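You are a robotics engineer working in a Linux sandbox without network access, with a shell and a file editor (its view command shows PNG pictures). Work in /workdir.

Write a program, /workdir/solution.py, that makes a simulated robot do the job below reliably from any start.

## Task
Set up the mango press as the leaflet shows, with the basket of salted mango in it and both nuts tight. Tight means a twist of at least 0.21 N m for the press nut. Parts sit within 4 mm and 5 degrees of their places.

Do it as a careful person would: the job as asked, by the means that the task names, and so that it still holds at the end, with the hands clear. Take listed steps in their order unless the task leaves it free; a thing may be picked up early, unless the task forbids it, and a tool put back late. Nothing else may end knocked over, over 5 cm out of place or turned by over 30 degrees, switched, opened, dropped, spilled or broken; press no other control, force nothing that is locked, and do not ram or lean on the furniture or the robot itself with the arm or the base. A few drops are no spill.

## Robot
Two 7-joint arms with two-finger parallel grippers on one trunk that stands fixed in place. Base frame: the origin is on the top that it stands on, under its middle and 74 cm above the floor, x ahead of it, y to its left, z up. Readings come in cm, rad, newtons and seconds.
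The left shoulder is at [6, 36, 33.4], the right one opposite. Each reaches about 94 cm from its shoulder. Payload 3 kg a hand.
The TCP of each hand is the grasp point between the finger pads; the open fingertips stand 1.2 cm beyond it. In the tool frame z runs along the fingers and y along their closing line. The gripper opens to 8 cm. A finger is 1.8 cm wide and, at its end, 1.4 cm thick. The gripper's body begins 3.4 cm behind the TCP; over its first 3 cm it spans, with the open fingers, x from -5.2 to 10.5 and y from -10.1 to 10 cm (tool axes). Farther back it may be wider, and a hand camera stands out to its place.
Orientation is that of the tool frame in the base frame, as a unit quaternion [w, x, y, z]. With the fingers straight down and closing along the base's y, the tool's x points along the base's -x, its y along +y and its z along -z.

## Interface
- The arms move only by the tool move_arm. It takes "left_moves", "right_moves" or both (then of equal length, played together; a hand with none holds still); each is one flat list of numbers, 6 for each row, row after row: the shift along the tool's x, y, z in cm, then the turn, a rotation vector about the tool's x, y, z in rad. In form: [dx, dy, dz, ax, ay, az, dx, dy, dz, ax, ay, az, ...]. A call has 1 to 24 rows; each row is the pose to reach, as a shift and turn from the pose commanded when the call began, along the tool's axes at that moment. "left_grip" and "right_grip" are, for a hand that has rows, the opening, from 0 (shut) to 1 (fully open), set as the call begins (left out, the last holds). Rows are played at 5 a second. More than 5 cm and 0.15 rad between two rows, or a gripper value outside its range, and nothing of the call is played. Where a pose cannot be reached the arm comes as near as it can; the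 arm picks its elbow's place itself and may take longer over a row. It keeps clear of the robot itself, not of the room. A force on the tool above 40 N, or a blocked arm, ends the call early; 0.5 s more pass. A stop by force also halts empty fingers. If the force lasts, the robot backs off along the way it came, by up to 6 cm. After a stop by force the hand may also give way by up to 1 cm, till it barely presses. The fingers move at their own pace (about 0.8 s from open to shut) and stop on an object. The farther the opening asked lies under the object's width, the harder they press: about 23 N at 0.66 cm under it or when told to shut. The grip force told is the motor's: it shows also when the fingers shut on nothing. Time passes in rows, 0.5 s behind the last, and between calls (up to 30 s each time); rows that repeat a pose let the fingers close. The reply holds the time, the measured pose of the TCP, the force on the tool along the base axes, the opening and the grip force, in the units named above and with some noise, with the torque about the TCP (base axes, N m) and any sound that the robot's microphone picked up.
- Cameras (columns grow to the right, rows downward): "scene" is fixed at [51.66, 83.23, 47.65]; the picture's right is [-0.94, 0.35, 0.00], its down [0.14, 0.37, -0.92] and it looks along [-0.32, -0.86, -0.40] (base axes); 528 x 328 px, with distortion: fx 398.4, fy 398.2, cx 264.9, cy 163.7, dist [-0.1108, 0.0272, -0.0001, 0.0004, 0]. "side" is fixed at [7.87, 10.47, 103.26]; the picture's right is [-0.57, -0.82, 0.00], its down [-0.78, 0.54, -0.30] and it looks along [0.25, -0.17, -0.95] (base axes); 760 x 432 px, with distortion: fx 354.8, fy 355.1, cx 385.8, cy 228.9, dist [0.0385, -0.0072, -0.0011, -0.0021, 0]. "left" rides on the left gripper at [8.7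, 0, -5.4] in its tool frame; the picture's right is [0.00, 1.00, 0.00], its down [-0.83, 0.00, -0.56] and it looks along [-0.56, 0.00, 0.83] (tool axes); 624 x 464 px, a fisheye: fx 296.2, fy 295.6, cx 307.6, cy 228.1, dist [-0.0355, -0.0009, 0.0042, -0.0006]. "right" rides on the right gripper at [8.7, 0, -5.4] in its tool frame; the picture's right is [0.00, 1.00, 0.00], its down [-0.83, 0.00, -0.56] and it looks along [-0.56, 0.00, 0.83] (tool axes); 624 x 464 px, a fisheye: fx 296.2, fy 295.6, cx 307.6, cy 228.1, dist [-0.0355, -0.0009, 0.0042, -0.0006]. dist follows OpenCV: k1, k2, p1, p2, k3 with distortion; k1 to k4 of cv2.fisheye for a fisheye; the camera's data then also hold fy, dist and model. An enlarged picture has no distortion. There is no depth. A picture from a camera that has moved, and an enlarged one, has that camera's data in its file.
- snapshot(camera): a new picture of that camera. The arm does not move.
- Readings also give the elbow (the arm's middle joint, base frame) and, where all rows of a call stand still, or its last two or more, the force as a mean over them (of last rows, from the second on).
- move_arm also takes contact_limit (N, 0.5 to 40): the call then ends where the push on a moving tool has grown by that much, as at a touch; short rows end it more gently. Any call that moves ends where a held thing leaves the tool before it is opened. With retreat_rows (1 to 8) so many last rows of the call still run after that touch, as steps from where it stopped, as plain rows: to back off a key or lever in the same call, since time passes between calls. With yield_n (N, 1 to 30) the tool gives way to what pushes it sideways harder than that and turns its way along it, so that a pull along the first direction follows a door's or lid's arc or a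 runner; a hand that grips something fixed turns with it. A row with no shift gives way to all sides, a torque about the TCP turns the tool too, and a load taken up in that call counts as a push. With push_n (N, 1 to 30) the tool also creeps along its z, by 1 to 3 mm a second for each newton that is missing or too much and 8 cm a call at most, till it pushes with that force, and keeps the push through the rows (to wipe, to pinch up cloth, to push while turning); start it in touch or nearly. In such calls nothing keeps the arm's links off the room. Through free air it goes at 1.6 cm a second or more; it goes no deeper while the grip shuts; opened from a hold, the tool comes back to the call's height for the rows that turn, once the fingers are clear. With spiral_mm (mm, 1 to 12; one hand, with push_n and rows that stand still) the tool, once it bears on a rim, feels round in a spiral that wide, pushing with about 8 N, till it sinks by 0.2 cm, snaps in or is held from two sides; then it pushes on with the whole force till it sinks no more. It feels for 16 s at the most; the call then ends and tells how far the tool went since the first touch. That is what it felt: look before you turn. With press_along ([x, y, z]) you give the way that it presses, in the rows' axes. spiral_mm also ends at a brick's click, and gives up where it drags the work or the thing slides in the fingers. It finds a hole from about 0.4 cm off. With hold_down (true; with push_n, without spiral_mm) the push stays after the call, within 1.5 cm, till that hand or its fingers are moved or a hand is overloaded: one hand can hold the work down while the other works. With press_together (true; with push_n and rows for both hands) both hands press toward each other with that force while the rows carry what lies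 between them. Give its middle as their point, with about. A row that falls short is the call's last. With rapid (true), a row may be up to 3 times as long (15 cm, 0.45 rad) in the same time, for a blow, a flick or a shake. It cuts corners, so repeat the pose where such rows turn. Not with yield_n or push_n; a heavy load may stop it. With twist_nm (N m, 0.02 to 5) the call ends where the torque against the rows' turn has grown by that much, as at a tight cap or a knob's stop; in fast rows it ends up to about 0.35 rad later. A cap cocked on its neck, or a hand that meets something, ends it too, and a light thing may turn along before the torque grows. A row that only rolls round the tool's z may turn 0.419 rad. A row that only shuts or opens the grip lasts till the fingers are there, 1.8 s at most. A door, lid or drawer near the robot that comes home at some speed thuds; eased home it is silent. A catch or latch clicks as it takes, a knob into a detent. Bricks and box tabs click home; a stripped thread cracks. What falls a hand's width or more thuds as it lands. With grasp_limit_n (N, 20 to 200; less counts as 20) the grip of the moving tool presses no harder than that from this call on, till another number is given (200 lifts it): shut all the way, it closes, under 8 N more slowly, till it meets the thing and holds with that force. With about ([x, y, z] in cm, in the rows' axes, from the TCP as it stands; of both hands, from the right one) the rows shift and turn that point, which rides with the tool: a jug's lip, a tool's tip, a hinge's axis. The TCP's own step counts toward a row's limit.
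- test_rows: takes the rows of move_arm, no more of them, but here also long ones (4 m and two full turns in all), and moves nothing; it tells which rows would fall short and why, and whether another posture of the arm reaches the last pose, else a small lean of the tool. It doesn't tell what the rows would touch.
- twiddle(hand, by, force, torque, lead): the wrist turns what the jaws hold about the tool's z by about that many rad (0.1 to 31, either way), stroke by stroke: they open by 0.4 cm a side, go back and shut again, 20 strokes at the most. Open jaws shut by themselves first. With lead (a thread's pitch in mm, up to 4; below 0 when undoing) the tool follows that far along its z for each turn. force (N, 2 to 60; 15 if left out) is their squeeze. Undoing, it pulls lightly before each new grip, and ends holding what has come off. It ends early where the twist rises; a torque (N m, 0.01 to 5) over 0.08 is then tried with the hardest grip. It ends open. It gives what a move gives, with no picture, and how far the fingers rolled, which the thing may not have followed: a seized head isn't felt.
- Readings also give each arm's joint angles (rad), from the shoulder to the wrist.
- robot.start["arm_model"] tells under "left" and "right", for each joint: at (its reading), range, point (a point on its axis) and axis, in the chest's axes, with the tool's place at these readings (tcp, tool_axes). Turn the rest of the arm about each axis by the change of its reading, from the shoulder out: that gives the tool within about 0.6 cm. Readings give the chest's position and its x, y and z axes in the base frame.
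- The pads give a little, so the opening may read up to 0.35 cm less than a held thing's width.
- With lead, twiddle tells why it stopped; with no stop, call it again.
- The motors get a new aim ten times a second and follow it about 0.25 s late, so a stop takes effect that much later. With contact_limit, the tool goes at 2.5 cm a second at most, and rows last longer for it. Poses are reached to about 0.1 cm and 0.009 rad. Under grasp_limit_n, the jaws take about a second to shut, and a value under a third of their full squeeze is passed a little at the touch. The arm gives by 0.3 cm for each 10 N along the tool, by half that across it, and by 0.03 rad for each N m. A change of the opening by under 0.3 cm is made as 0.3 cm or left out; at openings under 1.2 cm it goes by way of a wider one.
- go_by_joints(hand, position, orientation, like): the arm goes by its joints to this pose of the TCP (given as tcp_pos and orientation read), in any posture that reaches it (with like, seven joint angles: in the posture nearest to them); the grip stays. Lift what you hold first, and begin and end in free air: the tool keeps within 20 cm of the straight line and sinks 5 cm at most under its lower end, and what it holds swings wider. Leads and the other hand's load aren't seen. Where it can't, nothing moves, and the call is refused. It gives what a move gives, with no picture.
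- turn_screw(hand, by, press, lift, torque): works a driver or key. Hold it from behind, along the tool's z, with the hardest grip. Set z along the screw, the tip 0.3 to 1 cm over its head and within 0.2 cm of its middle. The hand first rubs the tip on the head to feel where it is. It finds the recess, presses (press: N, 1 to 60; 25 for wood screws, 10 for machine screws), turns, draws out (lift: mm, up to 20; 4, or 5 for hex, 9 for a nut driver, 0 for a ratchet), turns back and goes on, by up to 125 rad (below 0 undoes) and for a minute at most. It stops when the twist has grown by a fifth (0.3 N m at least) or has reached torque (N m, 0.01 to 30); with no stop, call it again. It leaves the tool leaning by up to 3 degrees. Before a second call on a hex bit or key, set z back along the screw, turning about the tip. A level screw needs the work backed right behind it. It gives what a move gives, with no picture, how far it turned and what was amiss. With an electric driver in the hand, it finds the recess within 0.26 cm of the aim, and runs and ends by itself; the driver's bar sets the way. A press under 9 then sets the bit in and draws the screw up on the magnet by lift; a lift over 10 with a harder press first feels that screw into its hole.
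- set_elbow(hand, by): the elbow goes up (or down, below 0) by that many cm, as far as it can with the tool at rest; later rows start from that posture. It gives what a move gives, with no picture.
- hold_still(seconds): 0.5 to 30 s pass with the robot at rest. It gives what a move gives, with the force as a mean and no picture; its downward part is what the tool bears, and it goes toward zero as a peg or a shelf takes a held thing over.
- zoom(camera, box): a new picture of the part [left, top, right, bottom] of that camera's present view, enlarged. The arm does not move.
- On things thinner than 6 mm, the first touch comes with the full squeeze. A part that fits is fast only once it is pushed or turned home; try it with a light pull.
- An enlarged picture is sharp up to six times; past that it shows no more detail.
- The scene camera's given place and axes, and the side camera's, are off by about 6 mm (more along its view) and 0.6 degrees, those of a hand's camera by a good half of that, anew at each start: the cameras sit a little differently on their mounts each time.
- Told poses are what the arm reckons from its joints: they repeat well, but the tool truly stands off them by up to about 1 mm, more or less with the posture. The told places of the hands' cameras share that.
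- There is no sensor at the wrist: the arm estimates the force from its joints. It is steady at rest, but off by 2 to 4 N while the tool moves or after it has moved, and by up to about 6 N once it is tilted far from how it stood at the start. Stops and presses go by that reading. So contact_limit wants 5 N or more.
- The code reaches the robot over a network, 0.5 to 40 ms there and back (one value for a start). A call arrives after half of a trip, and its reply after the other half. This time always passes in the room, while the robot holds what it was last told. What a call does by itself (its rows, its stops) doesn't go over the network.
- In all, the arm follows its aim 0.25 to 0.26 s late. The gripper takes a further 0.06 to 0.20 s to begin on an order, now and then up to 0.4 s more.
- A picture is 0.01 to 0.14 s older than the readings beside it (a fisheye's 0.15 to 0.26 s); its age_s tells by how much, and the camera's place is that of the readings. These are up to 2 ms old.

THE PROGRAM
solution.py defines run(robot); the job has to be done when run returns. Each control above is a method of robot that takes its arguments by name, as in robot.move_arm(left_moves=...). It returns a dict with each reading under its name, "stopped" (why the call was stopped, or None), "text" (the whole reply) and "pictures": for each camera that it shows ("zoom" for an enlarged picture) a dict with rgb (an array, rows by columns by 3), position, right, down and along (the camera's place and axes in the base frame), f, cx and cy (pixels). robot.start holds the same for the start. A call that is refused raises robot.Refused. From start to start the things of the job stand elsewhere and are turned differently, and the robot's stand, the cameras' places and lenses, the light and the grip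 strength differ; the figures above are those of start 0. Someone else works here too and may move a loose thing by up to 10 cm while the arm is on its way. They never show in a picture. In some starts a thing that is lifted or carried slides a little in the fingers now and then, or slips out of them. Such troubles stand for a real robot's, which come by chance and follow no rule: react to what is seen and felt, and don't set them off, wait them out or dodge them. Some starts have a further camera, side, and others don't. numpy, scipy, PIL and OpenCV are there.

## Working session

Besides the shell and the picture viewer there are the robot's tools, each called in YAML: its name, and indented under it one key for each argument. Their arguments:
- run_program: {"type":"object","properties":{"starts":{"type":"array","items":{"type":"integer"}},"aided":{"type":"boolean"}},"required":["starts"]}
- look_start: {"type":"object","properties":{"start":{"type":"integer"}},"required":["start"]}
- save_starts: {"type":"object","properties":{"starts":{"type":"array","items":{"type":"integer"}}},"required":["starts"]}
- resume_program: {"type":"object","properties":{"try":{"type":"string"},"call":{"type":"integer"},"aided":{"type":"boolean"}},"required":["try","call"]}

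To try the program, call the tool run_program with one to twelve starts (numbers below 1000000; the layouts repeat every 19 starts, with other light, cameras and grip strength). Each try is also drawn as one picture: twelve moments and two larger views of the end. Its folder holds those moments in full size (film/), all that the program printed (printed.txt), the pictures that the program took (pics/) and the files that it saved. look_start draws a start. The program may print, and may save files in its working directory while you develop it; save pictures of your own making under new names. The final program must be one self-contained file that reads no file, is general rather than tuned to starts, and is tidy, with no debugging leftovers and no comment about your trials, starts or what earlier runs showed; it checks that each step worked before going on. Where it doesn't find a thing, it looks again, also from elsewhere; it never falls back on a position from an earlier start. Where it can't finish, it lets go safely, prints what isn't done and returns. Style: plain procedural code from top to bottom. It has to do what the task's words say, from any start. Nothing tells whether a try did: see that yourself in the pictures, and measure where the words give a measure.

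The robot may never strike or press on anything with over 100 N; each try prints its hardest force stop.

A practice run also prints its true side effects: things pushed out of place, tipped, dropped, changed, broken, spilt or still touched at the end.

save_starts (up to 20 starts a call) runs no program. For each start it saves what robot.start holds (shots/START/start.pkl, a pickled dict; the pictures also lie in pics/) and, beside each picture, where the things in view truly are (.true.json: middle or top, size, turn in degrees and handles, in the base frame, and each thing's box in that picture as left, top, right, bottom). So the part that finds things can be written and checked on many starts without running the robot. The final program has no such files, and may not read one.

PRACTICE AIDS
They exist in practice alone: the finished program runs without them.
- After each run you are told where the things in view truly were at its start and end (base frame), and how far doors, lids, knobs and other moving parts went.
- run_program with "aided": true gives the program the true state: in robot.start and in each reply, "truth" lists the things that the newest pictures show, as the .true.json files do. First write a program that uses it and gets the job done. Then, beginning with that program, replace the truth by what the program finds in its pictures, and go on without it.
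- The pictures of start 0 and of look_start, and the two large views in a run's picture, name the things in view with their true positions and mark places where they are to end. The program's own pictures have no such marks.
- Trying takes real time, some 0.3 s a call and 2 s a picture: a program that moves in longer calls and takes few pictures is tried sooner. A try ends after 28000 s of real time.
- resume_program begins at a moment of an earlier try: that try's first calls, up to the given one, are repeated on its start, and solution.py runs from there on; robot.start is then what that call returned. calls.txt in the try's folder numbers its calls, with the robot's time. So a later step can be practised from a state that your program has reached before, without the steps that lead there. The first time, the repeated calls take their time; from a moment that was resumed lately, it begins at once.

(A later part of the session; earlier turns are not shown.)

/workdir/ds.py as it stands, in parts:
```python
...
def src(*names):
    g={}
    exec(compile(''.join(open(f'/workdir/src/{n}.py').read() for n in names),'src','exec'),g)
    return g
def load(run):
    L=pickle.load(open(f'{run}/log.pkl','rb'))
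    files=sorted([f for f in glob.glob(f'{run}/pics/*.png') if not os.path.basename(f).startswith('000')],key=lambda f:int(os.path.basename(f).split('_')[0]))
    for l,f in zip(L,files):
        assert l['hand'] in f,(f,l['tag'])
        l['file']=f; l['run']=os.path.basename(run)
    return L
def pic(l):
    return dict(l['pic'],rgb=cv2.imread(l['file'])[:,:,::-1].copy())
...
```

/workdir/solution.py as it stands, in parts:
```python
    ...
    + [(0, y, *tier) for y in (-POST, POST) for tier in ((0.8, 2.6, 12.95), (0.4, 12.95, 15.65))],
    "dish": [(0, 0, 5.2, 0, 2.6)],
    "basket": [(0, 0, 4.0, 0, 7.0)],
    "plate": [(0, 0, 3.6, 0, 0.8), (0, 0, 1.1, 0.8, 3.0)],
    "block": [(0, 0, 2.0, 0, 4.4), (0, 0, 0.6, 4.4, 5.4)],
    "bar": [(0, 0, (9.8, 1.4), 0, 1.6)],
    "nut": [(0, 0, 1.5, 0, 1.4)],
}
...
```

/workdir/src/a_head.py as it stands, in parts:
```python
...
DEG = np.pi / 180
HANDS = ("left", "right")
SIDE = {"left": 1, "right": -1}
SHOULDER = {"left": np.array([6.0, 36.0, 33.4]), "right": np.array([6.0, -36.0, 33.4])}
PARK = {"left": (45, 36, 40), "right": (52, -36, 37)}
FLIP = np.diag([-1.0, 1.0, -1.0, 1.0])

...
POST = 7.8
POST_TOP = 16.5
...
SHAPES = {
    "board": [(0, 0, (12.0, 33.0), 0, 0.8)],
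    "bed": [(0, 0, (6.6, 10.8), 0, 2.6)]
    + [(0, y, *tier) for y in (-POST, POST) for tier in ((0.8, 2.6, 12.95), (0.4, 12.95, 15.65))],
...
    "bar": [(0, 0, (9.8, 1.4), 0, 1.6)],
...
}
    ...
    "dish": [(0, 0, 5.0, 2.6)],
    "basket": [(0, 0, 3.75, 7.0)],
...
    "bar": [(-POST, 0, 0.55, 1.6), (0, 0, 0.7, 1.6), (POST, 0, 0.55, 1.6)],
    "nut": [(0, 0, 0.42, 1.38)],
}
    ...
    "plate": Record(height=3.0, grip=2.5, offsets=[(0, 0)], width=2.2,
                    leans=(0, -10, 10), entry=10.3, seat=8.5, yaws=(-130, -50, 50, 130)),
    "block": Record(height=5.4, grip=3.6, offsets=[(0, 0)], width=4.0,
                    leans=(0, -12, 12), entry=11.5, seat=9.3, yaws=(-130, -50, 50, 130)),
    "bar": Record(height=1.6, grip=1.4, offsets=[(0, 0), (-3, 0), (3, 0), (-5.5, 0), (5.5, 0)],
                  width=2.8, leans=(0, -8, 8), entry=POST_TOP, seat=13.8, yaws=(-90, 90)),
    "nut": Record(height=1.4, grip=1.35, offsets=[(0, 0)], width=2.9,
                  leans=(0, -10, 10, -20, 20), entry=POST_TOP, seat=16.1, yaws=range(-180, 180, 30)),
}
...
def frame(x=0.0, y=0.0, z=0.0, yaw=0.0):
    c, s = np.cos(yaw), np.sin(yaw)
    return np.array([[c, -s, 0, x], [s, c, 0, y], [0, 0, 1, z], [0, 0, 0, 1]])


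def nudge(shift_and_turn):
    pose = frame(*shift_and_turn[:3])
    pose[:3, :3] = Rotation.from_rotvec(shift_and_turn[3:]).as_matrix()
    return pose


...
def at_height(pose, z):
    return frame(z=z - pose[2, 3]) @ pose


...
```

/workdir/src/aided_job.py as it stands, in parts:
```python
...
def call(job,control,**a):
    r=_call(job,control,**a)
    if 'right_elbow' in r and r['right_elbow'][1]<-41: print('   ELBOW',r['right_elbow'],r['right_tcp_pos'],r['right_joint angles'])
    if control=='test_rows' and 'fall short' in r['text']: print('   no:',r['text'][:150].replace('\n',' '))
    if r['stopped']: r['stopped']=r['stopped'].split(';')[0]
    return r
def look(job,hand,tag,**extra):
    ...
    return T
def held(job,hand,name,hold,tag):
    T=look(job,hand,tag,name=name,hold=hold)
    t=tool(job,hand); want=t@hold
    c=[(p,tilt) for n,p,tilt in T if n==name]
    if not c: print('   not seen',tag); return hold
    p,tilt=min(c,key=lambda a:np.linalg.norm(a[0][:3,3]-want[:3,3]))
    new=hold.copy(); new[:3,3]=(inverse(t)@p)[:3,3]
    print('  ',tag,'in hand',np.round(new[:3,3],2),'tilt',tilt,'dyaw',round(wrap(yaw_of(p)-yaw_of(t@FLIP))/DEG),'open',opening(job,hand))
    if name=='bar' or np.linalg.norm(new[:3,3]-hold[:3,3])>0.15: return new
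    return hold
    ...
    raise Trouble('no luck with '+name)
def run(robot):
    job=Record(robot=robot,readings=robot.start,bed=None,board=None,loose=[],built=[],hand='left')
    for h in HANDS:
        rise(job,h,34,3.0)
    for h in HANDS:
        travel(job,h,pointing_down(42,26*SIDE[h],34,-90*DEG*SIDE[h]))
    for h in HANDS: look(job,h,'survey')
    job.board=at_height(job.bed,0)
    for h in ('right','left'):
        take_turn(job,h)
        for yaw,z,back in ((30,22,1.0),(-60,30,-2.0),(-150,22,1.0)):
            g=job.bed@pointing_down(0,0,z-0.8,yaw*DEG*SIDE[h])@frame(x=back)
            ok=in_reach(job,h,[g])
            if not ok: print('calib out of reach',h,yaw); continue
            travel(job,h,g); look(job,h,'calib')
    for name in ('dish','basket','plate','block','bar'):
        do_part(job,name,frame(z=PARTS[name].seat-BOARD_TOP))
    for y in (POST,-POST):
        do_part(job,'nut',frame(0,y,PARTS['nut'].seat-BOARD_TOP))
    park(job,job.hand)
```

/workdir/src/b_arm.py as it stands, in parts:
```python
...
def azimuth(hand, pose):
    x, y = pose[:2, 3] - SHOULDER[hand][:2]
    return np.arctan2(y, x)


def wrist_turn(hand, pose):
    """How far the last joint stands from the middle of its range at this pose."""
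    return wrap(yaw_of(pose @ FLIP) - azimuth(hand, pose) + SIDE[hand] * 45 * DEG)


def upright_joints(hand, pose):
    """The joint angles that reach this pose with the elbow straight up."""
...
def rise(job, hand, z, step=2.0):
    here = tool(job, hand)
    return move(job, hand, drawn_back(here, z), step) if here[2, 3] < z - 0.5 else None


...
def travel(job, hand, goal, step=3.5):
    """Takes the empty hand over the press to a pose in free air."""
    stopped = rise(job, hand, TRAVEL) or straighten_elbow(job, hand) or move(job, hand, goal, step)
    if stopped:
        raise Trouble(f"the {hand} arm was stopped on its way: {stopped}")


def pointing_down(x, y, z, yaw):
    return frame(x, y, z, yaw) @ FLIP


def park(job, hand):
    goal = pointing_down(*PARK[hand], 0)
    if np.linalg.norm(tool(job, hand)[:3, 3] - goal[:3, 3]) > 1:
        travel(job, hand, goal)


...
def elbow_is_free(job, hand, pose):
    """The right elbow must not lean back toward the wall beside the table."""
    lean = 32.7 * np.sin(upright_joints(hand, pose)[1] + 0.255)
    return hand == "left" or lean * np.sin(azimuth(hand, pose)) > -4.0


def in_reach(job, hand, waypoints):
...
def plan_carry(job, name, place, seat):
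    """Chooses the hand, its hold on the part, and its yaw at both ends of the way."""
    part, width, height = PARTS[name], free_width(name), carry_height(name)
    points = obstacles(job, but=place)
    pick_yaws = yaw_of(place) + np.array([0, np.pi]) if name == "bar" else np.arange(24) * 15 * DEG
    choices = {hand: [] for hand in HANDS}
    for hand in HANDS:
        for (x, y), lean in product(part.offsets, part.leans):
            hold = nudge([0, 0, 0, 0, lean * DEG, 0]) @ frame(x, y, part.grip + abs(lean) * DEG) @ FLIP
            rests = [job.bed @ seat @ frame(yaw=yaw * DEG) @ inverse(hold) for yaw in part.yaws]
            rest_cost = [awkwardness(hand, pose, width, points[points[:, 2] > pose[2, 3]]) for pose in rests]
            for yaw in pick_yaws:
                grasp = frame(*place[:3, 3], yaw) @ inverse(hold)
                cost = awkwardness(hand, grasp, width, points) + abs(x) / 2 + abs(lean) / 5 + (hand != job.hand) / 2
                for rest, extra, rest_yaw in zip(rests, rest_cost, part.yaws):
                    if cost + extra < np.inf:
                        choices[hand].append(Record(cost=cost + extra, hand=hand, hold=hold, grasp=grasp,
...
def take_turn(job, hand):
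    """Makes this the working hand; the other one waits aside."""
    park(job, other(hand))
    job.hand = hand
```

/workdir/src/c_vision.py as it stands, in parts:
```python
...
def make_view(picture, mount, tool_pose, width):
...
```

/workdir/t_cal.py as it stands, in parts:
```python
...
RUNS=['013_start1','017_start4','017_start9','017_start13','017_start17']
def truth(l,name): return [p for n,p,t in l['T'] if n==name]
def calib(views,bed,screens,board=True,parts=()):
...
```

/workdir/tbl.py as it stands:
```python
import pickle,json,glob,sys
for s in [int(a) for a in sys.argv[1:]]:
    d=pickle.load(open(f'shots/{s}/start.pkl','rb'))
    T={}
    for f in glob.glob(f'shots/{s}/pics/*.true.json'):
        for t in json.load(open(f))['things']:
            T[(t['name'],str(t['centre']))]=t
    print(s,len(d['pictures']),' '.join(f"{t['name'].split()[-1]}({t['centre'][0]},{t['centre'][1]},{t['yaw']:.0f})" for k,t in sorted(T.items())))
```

View /workdir/m.png

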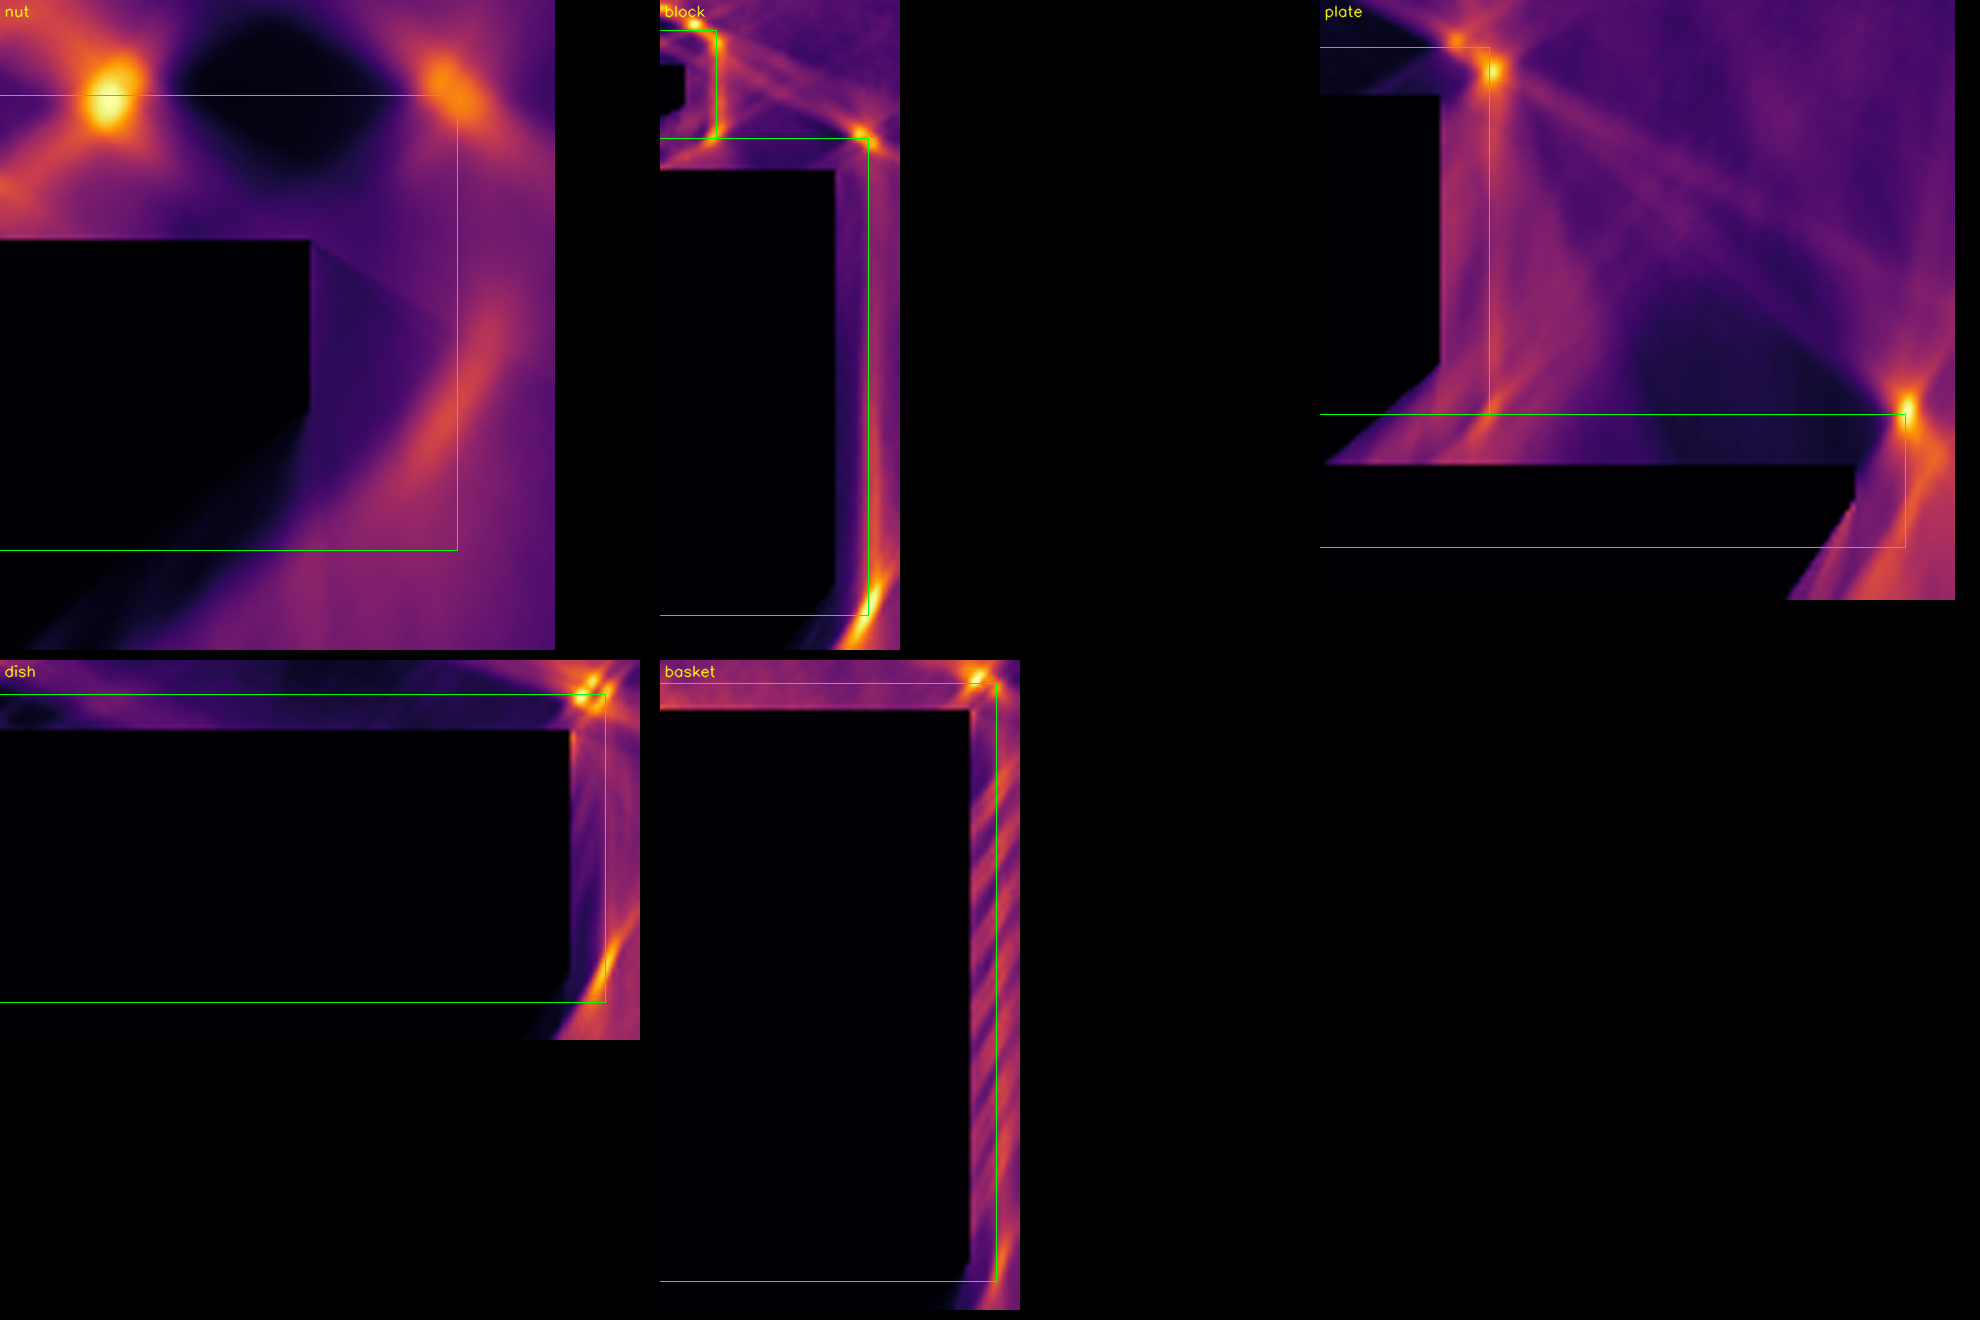

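```bash
cd /workdir && python3 - <<'E'
import re
p='src/a_head.py'; s=open(p).read()
s=s.replace('''    "dish": [(0, 0, 5.2, 0, 2.6)],
    "basket": [(0, 0, 4.0, 0, 7.0)],
    "plate": [(0, 0, 3.6, 0, 0.8), (0, 0, 1.1, 0.8, 3.0)],
    "block": [(0, 0, 2.0, 0, 4.4), (0, 0, 0.6, 4.4, 5.4)],
    "bar": [(0, 0, (9.8, 1.4), 0, 1.6)],
    "nut": [(0, 0, 1.5, 0, 1.4)],''','''    "dish": [(0, 0, 5.2, 0.25, 2.57)],
    "basket": [(0, 0, 4.0, 0.05, 6.95)],
    "plate": [(0, 0, 3.6, 0.12, 0.8), (0, 0, 1.1, 0.8, 2.82)],
    "block": [(0, 0, 2.0, 0.05, 4.36), (0, 0, 0.6, 4.4, 5.25)],
    "bar": [(0, 0, (9.8, 1.4), 0, 1.6)],
    "nut": [(0, 0, 1.47, 0.4, 1.38)],''')
s=s.replace('''    "basket": [(0, 0, 3.75, 7.0)],
''','''    "basket": [(0, 0, 3.75, 7.0)],
    "plate": [(0, 0, 0.9, 3.0)],
    "block": [(0, 0, 0.4, 5.4)],
''').replace('(0, 0, 0.45, 1.4)','(0, 0, 0.42, 1.38)')
open(p,'w').write(s)
E
cat > t_dims.py <<'E'
from t_cal import *
import t_cal
sets=[]
for r in RUNS:
    L=load('runs/'+r)
    for h in HANDS:
        S=[l for l in L if l['tag'] in('survey','calib') and l['hand']==h]
        if len(S)<3: continue
        sets.append(([make_view(pic(l),np.eye(4),l['tool'],l['opening']) for l in S],truth(S[0],'bed')[0],[(n,p) for n,p,t in S[0]['T'] if n!='bed']))
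D=dict(bx=12.,by=33.,b0=0.,hx=6.6,hy=10.8,z0=0.,z1=2.6,r1=.8,z2=12.95,r2=.4,z3=15.65)
def put(D):
    SHAPES['board']=[(0,0,(D['bx'],D['by']),D['b0'],.8)]
    SHAPES['bed']=[(0,0,(D['hx'],D['hy']),D['z0'],D['z1'])]+[(0,y,*t) for y in(-POST,POST) for t in((D['r1'],D['z1'],D['z2']),(D['r2'],D['z2'],D['z3']))]
def ev(D):
    put(D); return np.mean([(lambda t,s,n:s)(*calib(V,bed,scr,True)) for V,bed,scr in sets])
for k in D:
    st=.025 if k[0]=='r' else .05
    if k in('b0','z0'): st=.1
    vals=D[k]+st*np.arange(-2,3); sc=[ev({**D,k:v}) for v in vals]
    print(k,vals,np.round(sc,4)); D[k]=float(vals[np.argmax(sc)])
print(D)
E
time python3 t_dims.py
```

```text
bx [11.9  11.95 12.   12.05 12.1 ] [0.682 0.705 0.701 0.675 0.64 ]
by [32.9  32.95 33.   33.05 33.1 ] [0.71  0.709 0.705 0.698 0.688]
b0 [-0.2 -0.1  0.   0.1  0.2] [0.709 0.709 0.71  0.711 0.712]
hx [6.5  6.55 6.6  6.65 6.7 ] [0.7   0.712 0.712 0.696 0.677]
hy [10.7  10.75 10.8  10.85 10.9 ] [0.705 0.71  0.712 0.707 0.694]
z0 [-0.2 -0.1  0.   0.1  0.2] [0.709 0.711 0.712 0.714 0.714]
z1 [2.5  2.55 2.6  2.65 2.7 ] [0.697 0.707 0.714 0.717 0.717]
r1 [0.75  0.775 0.8   0.825 0.85 ] [0.708 0.716 0.717 0.71  0.699]
z2 [12.85 12.9  12.95 13.   13.05] [0.71  0.714 0.717 0.72  0.719]
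r2 [0.35  0.375 0.4   0.425 0.45 ] [0.717 0.72  0.72  0.716 0.709]
z3 [15.55 15.6  15.65 15.7  15.75] [0.721 0.722 0.72  0.717 0.716]
{'bx': 11.95, 'by': 32.9, 'b0': 0.2, 'hx': 6.55, 'hy': 10.8, 'z0': 0.2, 'z1': 2.65, 'r1': 0.8, 'z2': 13.0, 'r2': 0.375, 'z3': 15.6}
real	0m57.822s
user	0m57.670s
sys	0m0.252s
```

```bash
cd /workdir && python3 - <<'E'
p='src/a_head.py'; s=open(p).read()
s=s.replace('''    "board": [(0, 0, (12.0, 33.0), 0, 0.8)],
    "bed": [(0, 0, (6.6, 10.8), 0, 2.6)]
    + [(0, y, *tier) for y in (-POST, POST) for tier in ((0.8, 2.6, 12.95), (0.4, 12.95, 15.65))],''','''    "board": [(0, 0, (11.96, 32.95), 0, 0.8)],
    "bed": [(0, 0, (6.57, 10.78), 0.05, 2.6)]
    + [(0, y, *tier) for y in (-POST, POST) for tier in ((0.79, 2.6, 12.97), (0.39, 12.97, 15.6))],''')
s=s.replace('''PARK = {"left": (45, 36, 40), "right": (52, -36, 37)}
''','')
s=s.replace('leans=(0, -10, 10), entry=10.3','leans=(0, -10, 10, -20, 20), entry=10.3').replace('leans=(0, -12, 12), entry=11.5','leans=(0, -12, 12, -24, 24), entry=11.5')
s=s.replace('offsets=[(0, 0), (-3, 0), (3, 0), (-5.5, 0), (5.5, 0)],','offsets=[(x, 0) for x in (0, -3, 3, -5.5, 5.5, -8, 8)],')
s=s.replace('leans=(0, -10, 10, -20, 20), entry=POST_TOP','leans=(0, -10, 10, -20, 20, -30, 30), entry=POST_TOP')
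open(p,'w').write(s)
p='src/b_arm.py'; s=open(p).read()
s=s.replace('''    goal = pointing_down(*PARK[hand], 0)''','''    goal = pointing_down(58, 26 * SIDE[hand], 39, 0)''')
s=s.replace('''    return hand == "left" or lean * np.sin(azimuth(hand, pose)) > -4.0''','''    return hand == "left" or lean * np.sin(azimuth(hand, pose)) > job.board[1, 3] - 12.5''')
s=s.replace('''            hold = nudge([0, 0, 0, 0, lean * DEG, 0]) @ frame(x, y, part.grip + abs(lean) * DEG) @ FLIP''','''            grip = part.grip + 1.2 * (np.cos(lean * DEG) - 1) + 0.9 * abs(np.sin(lean * DEG))
            hold = nudge([0, 0, 0, 0, lean * DEG, 0]) @ frame(x, y, grip) @ FLIP''')
open(p,'w').write(s)
E
cat > t_el.py <<'E'
from ds import *
globals().update(src('a_head','b_arm'))
for bx in (28,33):
  for by in (-6.7,-1.7,3.3,8.3):
    job=Record(board=frame(bx,by)); o=[]
    for yaw,z,back in ((30,22,1.0),(-60,30,-2.0),(-150,22,1.0)):
        g=frame(bx,by)@pointing_down(0,0,z,-yaw*DEG)@frame(x=back)
        lean=32.7*np.sin(upright_joints('right',g)[1]+0.255)
        o.append((round(float(lean*np.sin(azimuth('right',g))),1),bool(elbow_is_free(job,'right',g)),round(float(wrist_turn('right',g)/DEG))))
    print(bx,by,o)
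for p in ((42,-26,34),(46,-27,34),(46,-29,33),(58,-26,39)):
    g=pointing_down(*p,90*DEG); print(p,32.7*np.sin(upright_joints('right',g)[1]+0.255)*np.sin(azimuth('right',g)),wrist_turn('right',g)/DEG)
E
python3 t_el.py; python3 tbl.py 2>/dev/null | head -40; grep -h ELBOW runs/017*/printed.txt | awk '{print $3}' | sort -n | head -3; sed -n 1,12p runs/017_start4/printed.txt
```

```text
28 -6.7 [(-3.3, True, -130), (-5.3, True, -38), (-3.0, True, 53)]
28 -1.7 [(0.3, True, -134), (-1.9, True, -42), (0.3, True, 49)]
28 3.3 [(3.9, True, -137), (1.8, True, -46), (3.8, True, 46)]
28 8.3 [(7.6, True, -140), (5.6, True, -48), (7.3, True, 43)]
33 -6.7 [(-0.6, True, -124), (-2.4, True, -33), (-0.2, True, 59)]
33 -1.7 [(2.4, True, -128), (0.5, True, -37), (2.5, True, 55)]
33 3.3 [(5.6, True, -132), (3.8, True, -41), (5.6, True, 51)]
33 8.3 [(8.9, True, -135), (7.2, True, -44), (8.7, True, 47)]
(42, -26, 34) -2.530000978540757 29.475889003245744
(46, -27, 34) -1.2209220405271728 32.31961650818018
(46, -29, 33) -0.974904482076153 35.0737544933483
(58, -26, 39) 1.0005673809269424 34.11447294534124
-42.12,
-42.12,
-42.12,
dish right grasp [33.8 20.3  2.9] 120 rest [27.9  3.3  5. ] 90 lean 0 cost 4.8 room 1.5 t 3.5
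   shut None 0.22 44.1 [1.3, -1.1, 1.3] [19.4, -12.71, 52.02]
   dish_lifted in hand [ 0.14 -5.    2.06] tilt 0 dyaw 149 open 0.22
   dish_over in hand [ 0.07 -4.96  2.54] tilt 0 dyaw 147 open 0.15
   dish_near in hand [ 0.12 -4.94  2.55] tilt 0 dyaw 146 open 0.15
   insert stopped in row 7 (right hand): the force on the tool changed by as much as was asked err [-0.01 -0.04 -0.01] [-0.4, -1.2, 2.5]
   dish_in in hand [ 0.03 -4.95  2.54] tilt 0 dyaw 146 open 0.15
   set [(array([0., 0., 0.]), 0)]
basket right grasp [ 36.6 -15.1   7.3] 75 rest [29.3  4.3  9.8] 75 lean 0 cost 4.2 room 3.0 t 0.4
   shut None 0.31 44.3 [1.2, -0.2, 0.5] [15.49, -28.61, 63.81]
   ELBOW [2.6, -41.19, 65.51] [36.46, -15.09, 24.97] [0.763, -0.438, -0.169, 2.745, -0.098, 0.829, -0.627]
   ELBOW [2.51, -41.22, 65.5] [36.45, -15.1, 25.02] [0.763, -0.44, -0.169, 2.745, -0.098, 0.829, -0.627]
```

```bash
cd /workdir && python3 - <<'E'
s=open('src/aided_job.py').read()
head=s[:s.index('def held(')].replace("    if 'right_elbow' in r and r['right_elbow'][1]<-41: print('   ELBOW',r['right_elbow'],r['right_tcp_pos'],r['right_joint angles'])\n","    if 'right_elbow' in r: job.worst=min(getattr(job,'worst',0),r['right_elbow'][1])\n")
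body='''def run(robot):
    job=Record(robot=robot,readings=robot.start,bed=None,board=None,loose=[],built=[],hand='left')
    print([robot.start[h+'_tcp_pos'] for h in HANDS])
    for h in HANDS:
        rise(job,h,34,3.0)
    for h in HANDS:
        travel(job,h,pointing_down(44,27*SIDE[h],34,-90*DEG*SIDE[h]))
    for h in HANDS: look(job,h,'survey')
    job.board=at_height(job.bed,0)
    for h in ('right','left'):
        take_turn(job,h)
        for yaw,z,back in ((30,22,1.0),(-60,30,-2.0),(-150,22,1.0)):
            g=job.bed@pointing_down(0,0,z-0.8,yaw*DEG*SIDE[h])@frame(x=back)
            ok=in_reach(job,h,[g])
            if not ok: print('calib out of reach',h,yaw); continue
            travel(job,h,g); look(job,h,'calib')
    print('elbow',job.worst,job.bed[:2,3],job.readings['right_elbow'],job.readings['right_joint angles'][2])
'''
open('src/aided_survey.py','w').write(head+body)
E
cat src/a_head.py src/b_arm.py src/aided_survey.py > solution.py && python3 -c "import solution"
```

```text
(no output)
```

run_program:
  starts: [19,20,21,22,23,24,25,26,27,28,29,30]
  aided: true

```text
start 19: the program ran to its end; ended at 46 s after 35 calls; force stops 0; side effects: none; picture: runs/019_start19/film.png
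truly, at the start (base frame, cm): brine dish middle [38.2, 22.8, 2.1], turned -90.0 degrees; mango basket middle [38.8, -16.2, 4.3], turned -90.0 degrees; pressing plate middle [26.0, 23.5, 2.3], turned 113.0 degrees; pressure block middle [41.0, 32.1, 3.5], turned -174.0 degrees; press bar middle [23.8, -18.9, 1.6], turned -90.0 degrees; press nut middle [28.8, -26.6, 1.5], turned 44.0 degrees; press nut middle [41.6, -27.4, 1.5], turned -121.0 degrees; mango press leaflet middle [58.2, 4.0, 13.3], turned -86.0 degrees; press bed middle [33.0, 3.3, 8.6], turned -90.0 degrees; press work board middle [33.0, 3.3, 0.4], turned -90.0 degrees
truly, at the end (base frame, cm): brine dish middle [38.2, 22.8, 2.1], turned -90.0 degrees; mango basket middle [38.8, -16.2, 4.3], turned -90.0 degrees; pressing plate middle [26.0, 23.5, 2.3], turned 113.0 degrees; pressure block middle [41.0, 32.1, 3.5], turned -174.0 degrees; press bar middle [23.8, -18.9, 1.6], turned -90.0 degrees; press nut middle [28.8, -26.6, 1.5], turned 44.0 degrees; press nut middle [41.6, -27.4, 1.5], turned -121.0 degrees; press bed middle [33.0, 3.3, 8.6], turned -90.0 degrees; press work board middle [33.0, 3.3, 0.4], turned -90.0 degrees; mango press leaflet middle [58.2, 4.0, 13.3], turned -86.0 degrees
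[[50.37, 24.53, 27.57], [59.76, -19.64, 34.73]]
elbow -39.1 [33.   3.3] [11.5, -35.79, 65.59] -0.325

start 20: the program ran to its end; ended at 47 s after 36 calls; force stops 0; side effects: none; picture: runs/019_start20/film.png
truly, at the start (base frame, cm): brine dish middle [38.2, 22.8, 2.1], turned -90.0 degrees; mango basket middle [38.8, -16.2, 4.3], turned -90.0 degrees; pressing plate middle [27.1, 23.9, 2.3], turned -175.0 degrees; pressure block middle [26.8, 33.9, 3.5], turned 39.0 degrees; press bar middle [23.8, -18.9, 1.6], turned -90.0 degrees; press nut middle [22.0, -1.2, 1.5], turned 27.0 degrees; press nut middle [31.2, -11.7, 1.5], turned -154.0 degrees; mango press leaflet middle [58.2, 2.5, 13.3], turned -95.0 degrees; press bed middle [33.0, 3.3, 8.6], turned -90.0 degrees; press work board middle [33.0, 3.3, 0.4], turned -90.0 degrees
truly, at the end (base frame, cm): brine dish middle [38.2, 22.8, 2.1], turned -90.0 degrees; mango basket middle [38.8, -16.2, 4.3], turned -90.0 degrees; pressing plate middle [27.1, 23.9, 2.3], turned -175.0 degrees; pressure block middle [26.8, 33.9, 3.5], turned 39.0 degrees; press bar middle [23.8, -18.9, 1.6], turned -90.0 degrees; press nut middle [22.0, -1.2, 1.5], turned 27.0 degrees; press nut middle [31.2, -11.7, 1.5], turned -154.0 degrees; press bed middle [33.0, 3.3, 8.6], turned -90.0 degrees; press work board middle [33.0, 3.3, 0.4], turned -90.0 degrees; mango press leaflet middle [58.2, 2.5, 13.3], turned -95.0 degrees
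[[48.29, 28.74, 29.9], [55.4, -14.61, 28.26]]
elbow -40.19 [33.   3.3] [11.39, -35.91, 65.61] -0.333

start 21: the program ran to its end; ended at 48 s after 37 calls; force stops 0; side effects: none; picture: runs/019_start21/film.png
truly, at the start (base frame, cm): brine dish middle [38.2, 17.8, 2.1], turned -90.0 degrees; mango basket middle [38.8, -21.2, 4.3], turned -90.0 degrees; pressing plate middle [23.8, 16.2, 2.3], turned -34.0 degrees; pressure block middle [23.0, 27.1, 3.5], turned -172.0 degrees; press bar middle [23.8, -23.9, 1.6], turned -90.0 degrees; press nut middle [28.6, -21.6, 1.5], turned -103.0 degrees; press nut middle [40.9, -32.0, 1.5], turned -165.0 degrees; mango press leaflet middle [59.6, 3.7, 13.3], turned -95.0 degrees; press bed middle [33.0, -1.7, 8.6], turned -90.0 degrees; press work board middle [33.0, -1.7, 0.4], turned -90.0 degrees
truly, at the end (base frame, cm): brine dish middle [38.2, 17.8, 2.1], turned -90.0 degrees; mango basket middle [38.8, -21.2, 4.3], turned -90.0 degrees; pressing plate middle [23.8, 16.2, 2.3], turned -34.0 degrees; pressure block middle [23.0, 27.1, 3.5], turned -172.0 degrees; press bar middle [23.8, -23.9, 1.6], turned -90.0 degrees; press nut middle [28.6, -21.6, 1.5], turned -103.0 degrees; press nut middle [40.9, -32.0, 1.5], turned -165.0 degrees; press bed middle [33.0, -1.7, 8.6], turned -90.0 degrees; press work board middle [33.0, -1.7, 0.4], turned -90.0 degrees; mango press leaflet middle [59.6, 3.7, 13.3], turned -95.0 degrees
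[[52.92, 18.32, 27.56], [53.41, -27.49, 35.26]]
elbow -39.2 [33.  -1.7] [11.29, -36.42, 65.6] -0.433

start 22: the program ran to its end; ended at 49 s after 37 calls; force stops 0; side effects: none; picture: runs/019_start22/film.png
truly, at the start (base frame, cm): brine dish middle [38.2, 22.8, 2.1], turned -90.0 degrees; mango basket middle [38.8, -16.2, 4.3], turned -90.0 degrees; pressing plate middle [26.0, 21.8, 2.3], turned -90.0 degrees; pressure block middle [22.2, 13.8, 3.5], turned -158.0 degrees; press bar middle [23.8, -18.9, 1.6], turned -90.0 degrees; press nut middle [22.4, -3.8, 1.5], turned 80.0 degrees; press nut middle [30.5, -25.7, 1.5], turned -90.0 degrees; mango press leaflet middle [56.8, -4.5, 13.3], turned -89.0 degrees; press bed middle [33.0, 3.3, 8.6], turned -90.0 degrees; press work board middle [33.0, 3.3, 0.4], turned -90.0 degrees
truly, at the end (base frame, cm): brine dish middle [38.2, 22.8, 2.1], turned -90.0 degrees; mango basket middle [38.8, -16.2, 4.3], turned -90.0 degrees; pressing plate middle [26.0, 21.8, 2.3], turned -90.0 degrees; pressure block middle [22.2, 13.8, 3.5], turned -158.0 degrees; press bar middle [23.8, -18.9, 1.6], turned -90.0 degrees; press nut middle [22.4, -3.8, 1.5], turned 80.0 degrees; press nut middle [30.5, -25.7, 1.5], turned -90.0 degrees; press bed middle [33.0, 3.3, 8.6], turned -90.0 degrees; press work board middle [33.0, 3.3, 0.4], turned -90.0 degrees; mango press leaflet middle [56.8, -4.5, 13.3], turned -89.0 degrees
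[[55.28, 31.24, 26.59], [51.08, -24.71, 34.77]]
elbow -39.11 [33.   3.3] [11.4, -35.92, 65.6] -0.326

start 23: the program ran to its end; ended at 48 s after 36 calls; force stops 0; side effects: none; picture: runs/019_start23/film.png
truly, at the start (base frame, cm): brine dish middle [38.2, 22.8, 2.1], turned -90.0 degrees; mango basket middle [40.3, -16.1, 4.3], turned -113.0 degrees; pressing plate middle [24.0, 22.7, 2.3], turned 83.0 degrees; pressure block middle [21.3, 32.7, 3.5], turned -58.0 degrees; press bar middle [23.8, -18.9, 1.6], turned -90.0 degrees; press nut middle [29.5, -23.6, 1.5], turned -26.0 degrees; press nut middle [39.0, -26.3, 1.5], turned 78.0 degrees; mango press leaflet middle [58.7, 0.0, 13.3], turned -87.0 degrees; press bed middle [33.0, 3.3, 8.6], turned -90.0 degrees; press work board middle [33.0, 3.3, 0.4], turned -90.0 degrees
truly, at the end (base frame, cm): brine dish middle [38.2, 22.8, 2.1], turned -90.0 degrees; mango basket middle [40.3, -16.1, 4.3], turned -113.0 degrees; pressing plate middle [24.0, 22.7, 2.3], turned 83.0 degrees; pressure block middle [21.3, 32.7, 3.5], turned -58.0 degrees; press bar middle [23.8, -18.9, 1.6], turned -90.0 degrees; press nut middle [29.5, -23.6, 1.5], turned -26.0 degrees; press nut middle [39.0, -26.3, 1.5], turned 78.0 degrees; press bed middle [33.0, 3.3, 8.6], turned -90.0 degrees; press work board middle [33.0, 3.3, 0.4], turned -90.0 degrees; mango press leaflet middle [58.7, 0.0, 13.3], turned -87.0 degrees
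[[50.02, 22.77, 28.18], [56.09, -18.55, 25.78]]
elbow -39.68 [33.   3.3] [11.4, -35.9, 65.59] -0.325

start 24: the program ran to its end; ended at 48 s after 36 calls; force stops 0; side effects: none; picture: runs/019_start24/film.png
truly, at the start (base frame, cm): brine dish middle [38.2, 22.8, 2.1], turned -90.0 degrees; mango basket middle [38.8, -16.2, 4.3], turned -90.0 degrees; pressing plate middle [26.5, 19.8, 2.3], turned 81.0 degrees; pressure block middle [22.1, 10.9, 3.5], turned -45.0 degrees; press bar middle [23.8, -26.6, 1.6], turned 55.0 degrees; press nut middle [23.1, -2.6, 1.5], turned 125.0 degrees; press nut middle [33.6, -26.1, 1.5], turned 171.0 degrees; mango press leaflet middle [57.9, 9.7, 13.3], turned -89.0 degrees; press bed middle [33.0, 3.3, 8.6], turned -90.0 degrees; press work board middle [33.0, 3.3, 0.4], turned -90.0 degrees
truly, at the end (base frame, cm): brine dish middle [38.2, 22.8, 2.1], turned -90.0 degrees; mango basket middle [38.8, -16.2, 4.3], turned -90.0 degrees; pressing plate middle [26.5, 19.8, 2.3], turned 81.0 degrees; pressure block middle [22.1, 10.9, 3.5], turned -45.0 degrees; press bar middle [23.8, -26.6, 1.6], turned 55.0 degrees; press nut middle [23.1, -2.6, 1.5], turned 125.0 degrees; press nut middle [33.6, -26.1, 1.5], turned 171.0 degrees; press bed middle [33.0, 3.3, 8.6], turned -90.0 degrees; press work board middle [33.0, 3.3, 0.4], turned -90.0 degrees; mango press leaflet middle [57.9, 9.7, 13.3], turned -89.0 degrees
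[[53.94, 17.13, 31.36], [49.98, -29.42, 27.84]]
elbow -39.41 [33.   3.3] [11.3, -35.89, 65.59] -0.325

start 25: the program ran to its end; ended at 50 s after 38 calls; force stops 0; side effects: none; picture: runs/019_start25/film.png
truly, at the start (base frame, cm): brine dish middle [38.2, 22.8, 2.1], turned -90.0 degrees; mango basket middle [38.8, -16.2, 4.3], turned -90.0 degrees; pressing plate middle [24.7, 23.6, 2.3], turned 31.0 degrees; pressure block middle [39.0, 32.4, 3.5], turned 145.0 degrees; press bar middle [23.8, -18.9, 1.6], turned -90.0 degrees; press nut middle [31.7, -20.8, 1.5], turned 176.0 degrees; press nut middle [39.6, -23.9, 1.5], turned -145.0 degrees; mango press leaflet middle [59.0, 4.2, 13.3], turned -83.0 degrees; press bed middle [33.0, 3.3, 8.6], turned -90.0 degrees; press work board middle [33.0, 3.3, 0.4], turned -90.0 degrees
truly, at the end (base frame, cm): brine dish middle [38.2, 22.8, 2.1], turned -90.0 degrees; mango basket middle [38.8, -16.2, 4.3], turned -90.0 degrees; pressing plate middle [24.7, 23.6, 2.3], turned 31.0 degrees; pressure block middle [39.0, 32.4, 3.5], turned 145.0 degrees; press bar middle [23.8, -18.9, 1.6], turned -90.0 degrees; press nut middle [31.7, -20.8, 1.5], turned 176.0 degrees; press nut middle [39.6, -23.9, 1.5], turned -145.0 degrees; press bed middle [33.0, 3.3, 8.6], turned -90.0 degrees; press work board middle [33.0, 3.3, 0.4], turned -90.0 degrees; mango press leaflet middle [59.0, 4.2, 13.3], turned -83.0 degrees
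[[56.11, 31.83, 32.46], [47.3, -20.59, 32.14]]
elbow -36.8 [33.   3.3] [11.3, -36.0, 65.6] -0.326

start 26: the program ran to its end; ended at 50 s after 38 calls; force stops 0; side effects: none; picture: runs/019_start26/film.png
truly, at the start (base frame, cm): brine dish middle [38.2, 22.8, 2.1], turned -90.0 degrees; mango basket middle [38.8, -16.2, 4.3], turned -90.0 degrees; pressing plate middle [21.6, 22.0, 2.3], turned 5.0 degrees; pressure block middle [26.0, 31.6, 3.5], turned -90.0 degrees; press bar middle [23.8, -18.9, 1.6], turned -90.0 degrees; press nut middle [30.9, -20.9, 1.5], turned -31.0 degrees; press nut middle [39.6, -27.1, 1.5], turned 117.0 degrees; mango press leaflet middle [57.4, 3.0, 13.3], turned -92.0 degrees
truly, at the end (base frame, cm): brine dish middle [38.2, 22.8, 2.1], turned -90.0 degrees; mango basket middle [38.8, -16.2, 4.3], turned -90.0 degrees; pressing plate middle [21.6, 22.0, 2.3], turned 5.0 degrees; pressure block middle [26.0, 31.6, 3.5], turned -90.0 degrees; press bar middle [23.8, -18.9, 1.6], turned -90.0 degrees; press nut middle [30.9, -20.9, 1.5], turned -31.0 degrees; press nut middle [39.6, -27.1, 1.5], turned 117.0 degrees; press bed middle [33.0, 3.3, 8.6], turned -90.0 degrees; press work board middle [33.0, 3.3, 0.4], turned -90.0 degrees; mango press leaflet middle [57.4, 3.0, 13.3], turned -92.0 degrees
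[[63.5, 28.76, 30.43], [65.15, -19.49, 32.1]]
elbow -38.31 [33.   3.3] [11.32, -35.9, 65.62] -0.323

start 27: the program ran to its end; ended at 49 s after 38 calls; force stops 0; side effects: none; picture: runs/019_start27/film.png
truly, at the start (base frame, cm): brine dish middle [38.2, 22.8, 2.1], turned -90.0 degrees; mango basket middle [37.4, -15.3, 4.3], turned -90.0 degrees; pressing plate middle [21.7, 21.8, 2.3], turned 29.0 degrees; pressure block middle [37.6, 32.8, 3.5], turned -131.0 degrees; press bar middle [23.8, -18.9, 1.6], turned -90.0 degrees; press nut middle [30.0, -13.2, 1.5], turned -90.0 degrees; press nut middle [28.5, -24.0, 1.5], turned -171.0 degrees; mango press leaflet middle [57.7, 9.5, 13.3], turned -93.0 degrees; press bed middle [33.0, 3.3, 8.6], turned -90.0 degrees; press work board middle [33.0, 3.3, 0.4], turned -90.0 degrees
truly, at the end (base frame, cm): brine dish middle [38.2, 22.8, 2.1], turned -90.0 degrees; mango basket middle [37.4, -15.3, 4.3], turned -90.0 degrees; pressing plate middle [21.7, 21.8, 2.3], turned 29.0 degrees; pressure block middle [37.6, 32.8, 3.5], turned -131.0 degrees; press bar middle [23.8, -18.9, 1.6], turned -90.0 degrees; press nut middle [30.0, -13.2, 1.5], turned -90.0 degrees; press nut middle [28.5, -24.0, 1.5], turned -171.0 degrees; press bed middle [33.0, 3.3, 8.6], turned -90.0 degrees; press work board middle [33.0, 3.3, 0.4], turned -90.0 degrees; mango press leaflet middle [57.7, 9.5, 13.3], turned -93.0 degrees
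[[59.35, 34.26, 27.89], [49.74, -17.04, 33.07]]
elbow -40.8 [33.   3.3] [11.42, -35.91, 65.58] -0.328

start 28: the program ran to its end; ended at 50 s after 38 calls; force stops 0; side effects: none; picture: runs/019_start28/film.png
truly, at the start (base frame, cm): brine dish middle [38.2, 12.8, 2.1], turned -90.0 degrees; mango basket middle [38.8, -26.2, 4.3], turned -90.0 degrees; pressing plate middle [27.5, 13.2, 2.3], turned 171.0 degrees; pressure block middle [38.3, 21.9, 3.5], turned -70.0 degrees; press bar middle [23.8, -28.9, 1.6], turned -90.0 degrees; press nut middle [43.3, -35.7, 1.5], turned -82.0 degrees; press nut middle [31.5, -28.1, 1.5], turned 119.0 degrees; mango press leaflet middle [58.6, 3.4, 13.3], turned -87.0 degrees; press bed middle [33.0, -6.7, 8.6], turned -90.0 degrees; press work board middle [33.0, -6.7, 0.4], turned -90.0 degrees
truly, at the end (base frame, cm): brine dish middle [38.2, 12.8, 2.1], turned -90.0 degrees; mango basket middle [38.8, -26.2, 4.3], turned -90.0 degrees; pressing plate middle [27.5, 13.2, 2.3], turned 171.0 degrees; pressure block middle [38.3, 21.9, 3.5], turned -70.0 degrees; press bar middle [23.8, -28.9, 1.6], turned -90.0 degrees; press nut middle [43.3, -35.7, 1.5], turned -82.0 degrees; press nut middle [31.5, -28.1, 1.5], turned 119.0 degrees; press bed middle [33.0, -6.7, 8.6], turned -90.0 degrees; press work board middle [33.0, -6.7, 0.4], turned -90.0 degrees; mango press leaflet middle [58.6, 3.4, 13.3], turned -87.0 degrees
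[[57.89, 5.49, 28.22], [50.75, -44.03, 27.22]]
elbow -39.9 [33.  -6.7] [11.5, -36.51, 65.61] -0.496

start 29: the program ran to its end; ended at 47 s after 36 calls; force stops 0; side effects: none; picture: runs/019_start29/film.png
truly, at the start (base frame, cm): brine dish middle [38.2, 22.8, 2.1], turned -90.0 degrees; mango basket middle [38.8, -16.2, 4.3], turned -90.0 degrees; pressing plate middle [26.7, 23.2, 2.3], turned -23.0 degrees; pressure block middle [31.5, 33.4, 3.5], turned 51.0 degrees; press bar middle [23.8, -18.9, 1.6], turned -90.0 degrees; press nut middle [39.4, -23.5, 1.5], turned -87.0 degrees; press nut middle [34.3, -27.3, 1.5], turned 17.0 degrees; mango press leaflet middle [60.9, -3.4, 13.3], turned -92.0 degrees; press bed middle [33.0, 3.3, 8.6], turned -90.0 degrees; press work board middle [33.0, 3.3, 0.4], turned -90.0 degrees
truly, at the end (base frame, cm): brine dish middle [38.2, 22.8, 2.1], turned -90.0 degrees; mango basket middle [38.8, -16.2, 4.3], turned -90.0 degrees; pressing plate middle [26.7, 23.2, 2.3], turned -23.0 degrees; pressure block middle [31.5, 33.4, 3.5], turned 51.0 degrees; press bar middle [23.8, -18.9, 1.6], turned -90.0 degrees; press nut middle [39.4, -23.5, 1.5], turned -87.0 degrees; press nut middle [34.3, -27.3, 1.5], turned 17.0 degrees; press bed middle [33.0, 3.3, 8.6], turned -90.0 degrees; press work board middle [33.0, 3.3, 0.4], turned -90.0 degrees; mango press leaflet middle [60.9, -3.4, 13.3], turned -92.0 degrees
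[[53.65, 19.51, 27.99], [58.07, -21.35, 33.28]]
elbow -38.9 [33.   3.3] [11.29, -35.89, 65.6] -0.33

start 30: the program ran to its end; ended at 49 s after 38 calls; force stops 0; side effects: none; picture: runs/019_start30/film.png
truly, at the start (base frame, cm): brine dish middle [38.2, 22.8, 2.1], turned -90.0 degrees; mango basket middle [38.8, -16.2, 4.3], turned -90.0 degrees; pressing plate middle [21.6, 28.7, 2.3], turned -34.0 degrees; pressure block middle [35.7, 32.5, 3.5], turned 153.0 degrees; press bar middle [23.8, -18.9, 1.6], turned -90.0 degrees; press nut middle [37.7, -23.8, 1.5], turned -67.0 degrees; press nut middle [30.5, -25.7, 1.5], turned -90.0 degrees; mango press leaflet middle [58.7, 5.7, 13.3], turned -96.0 degrees; press bed middle [33.0, 3.3, 8.6], turned -90.0 degrees; press work board middle [33.0, 3.3, 0.4], turned -90.0 degrees
truly, at the end (base frame, cm): brine dish middle [38.2, 22.8, 2.1], turned -90.0 degrees; mango basket middle [38.8, -16.2, 4.3], turned -90.0 degrees; pressing plate middle [21.6, 28.7, 2.3], turned -34.0 degrees; pressure block middle [35.7, 32.5, 3.5], turned 153.0 degrees; press bar middle [23.8, -18.9, 1.6], turned -90.0 degrees; press nut middle [37.7, -23.8, 1.5], turned -67.0 degrees; press nut middle [30.5, -25.7, 1.5], turned -90.0 degrees; press bed middle [33.0, 3.3, 8.6], turned -90.0 degrees; press work board middle [33.0, 3.3, 0.4], turned -90.0 degrees; mango press leaflet middle [58.7, 5.7, 13.3], turned -96.0 degrees
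[[46.8, 26.89, 29.44], [49.18, -20.97, 32.17]]
elbow -39.91 [33.   3.3] [11.4, -35.89, 65.59] -0.337
```

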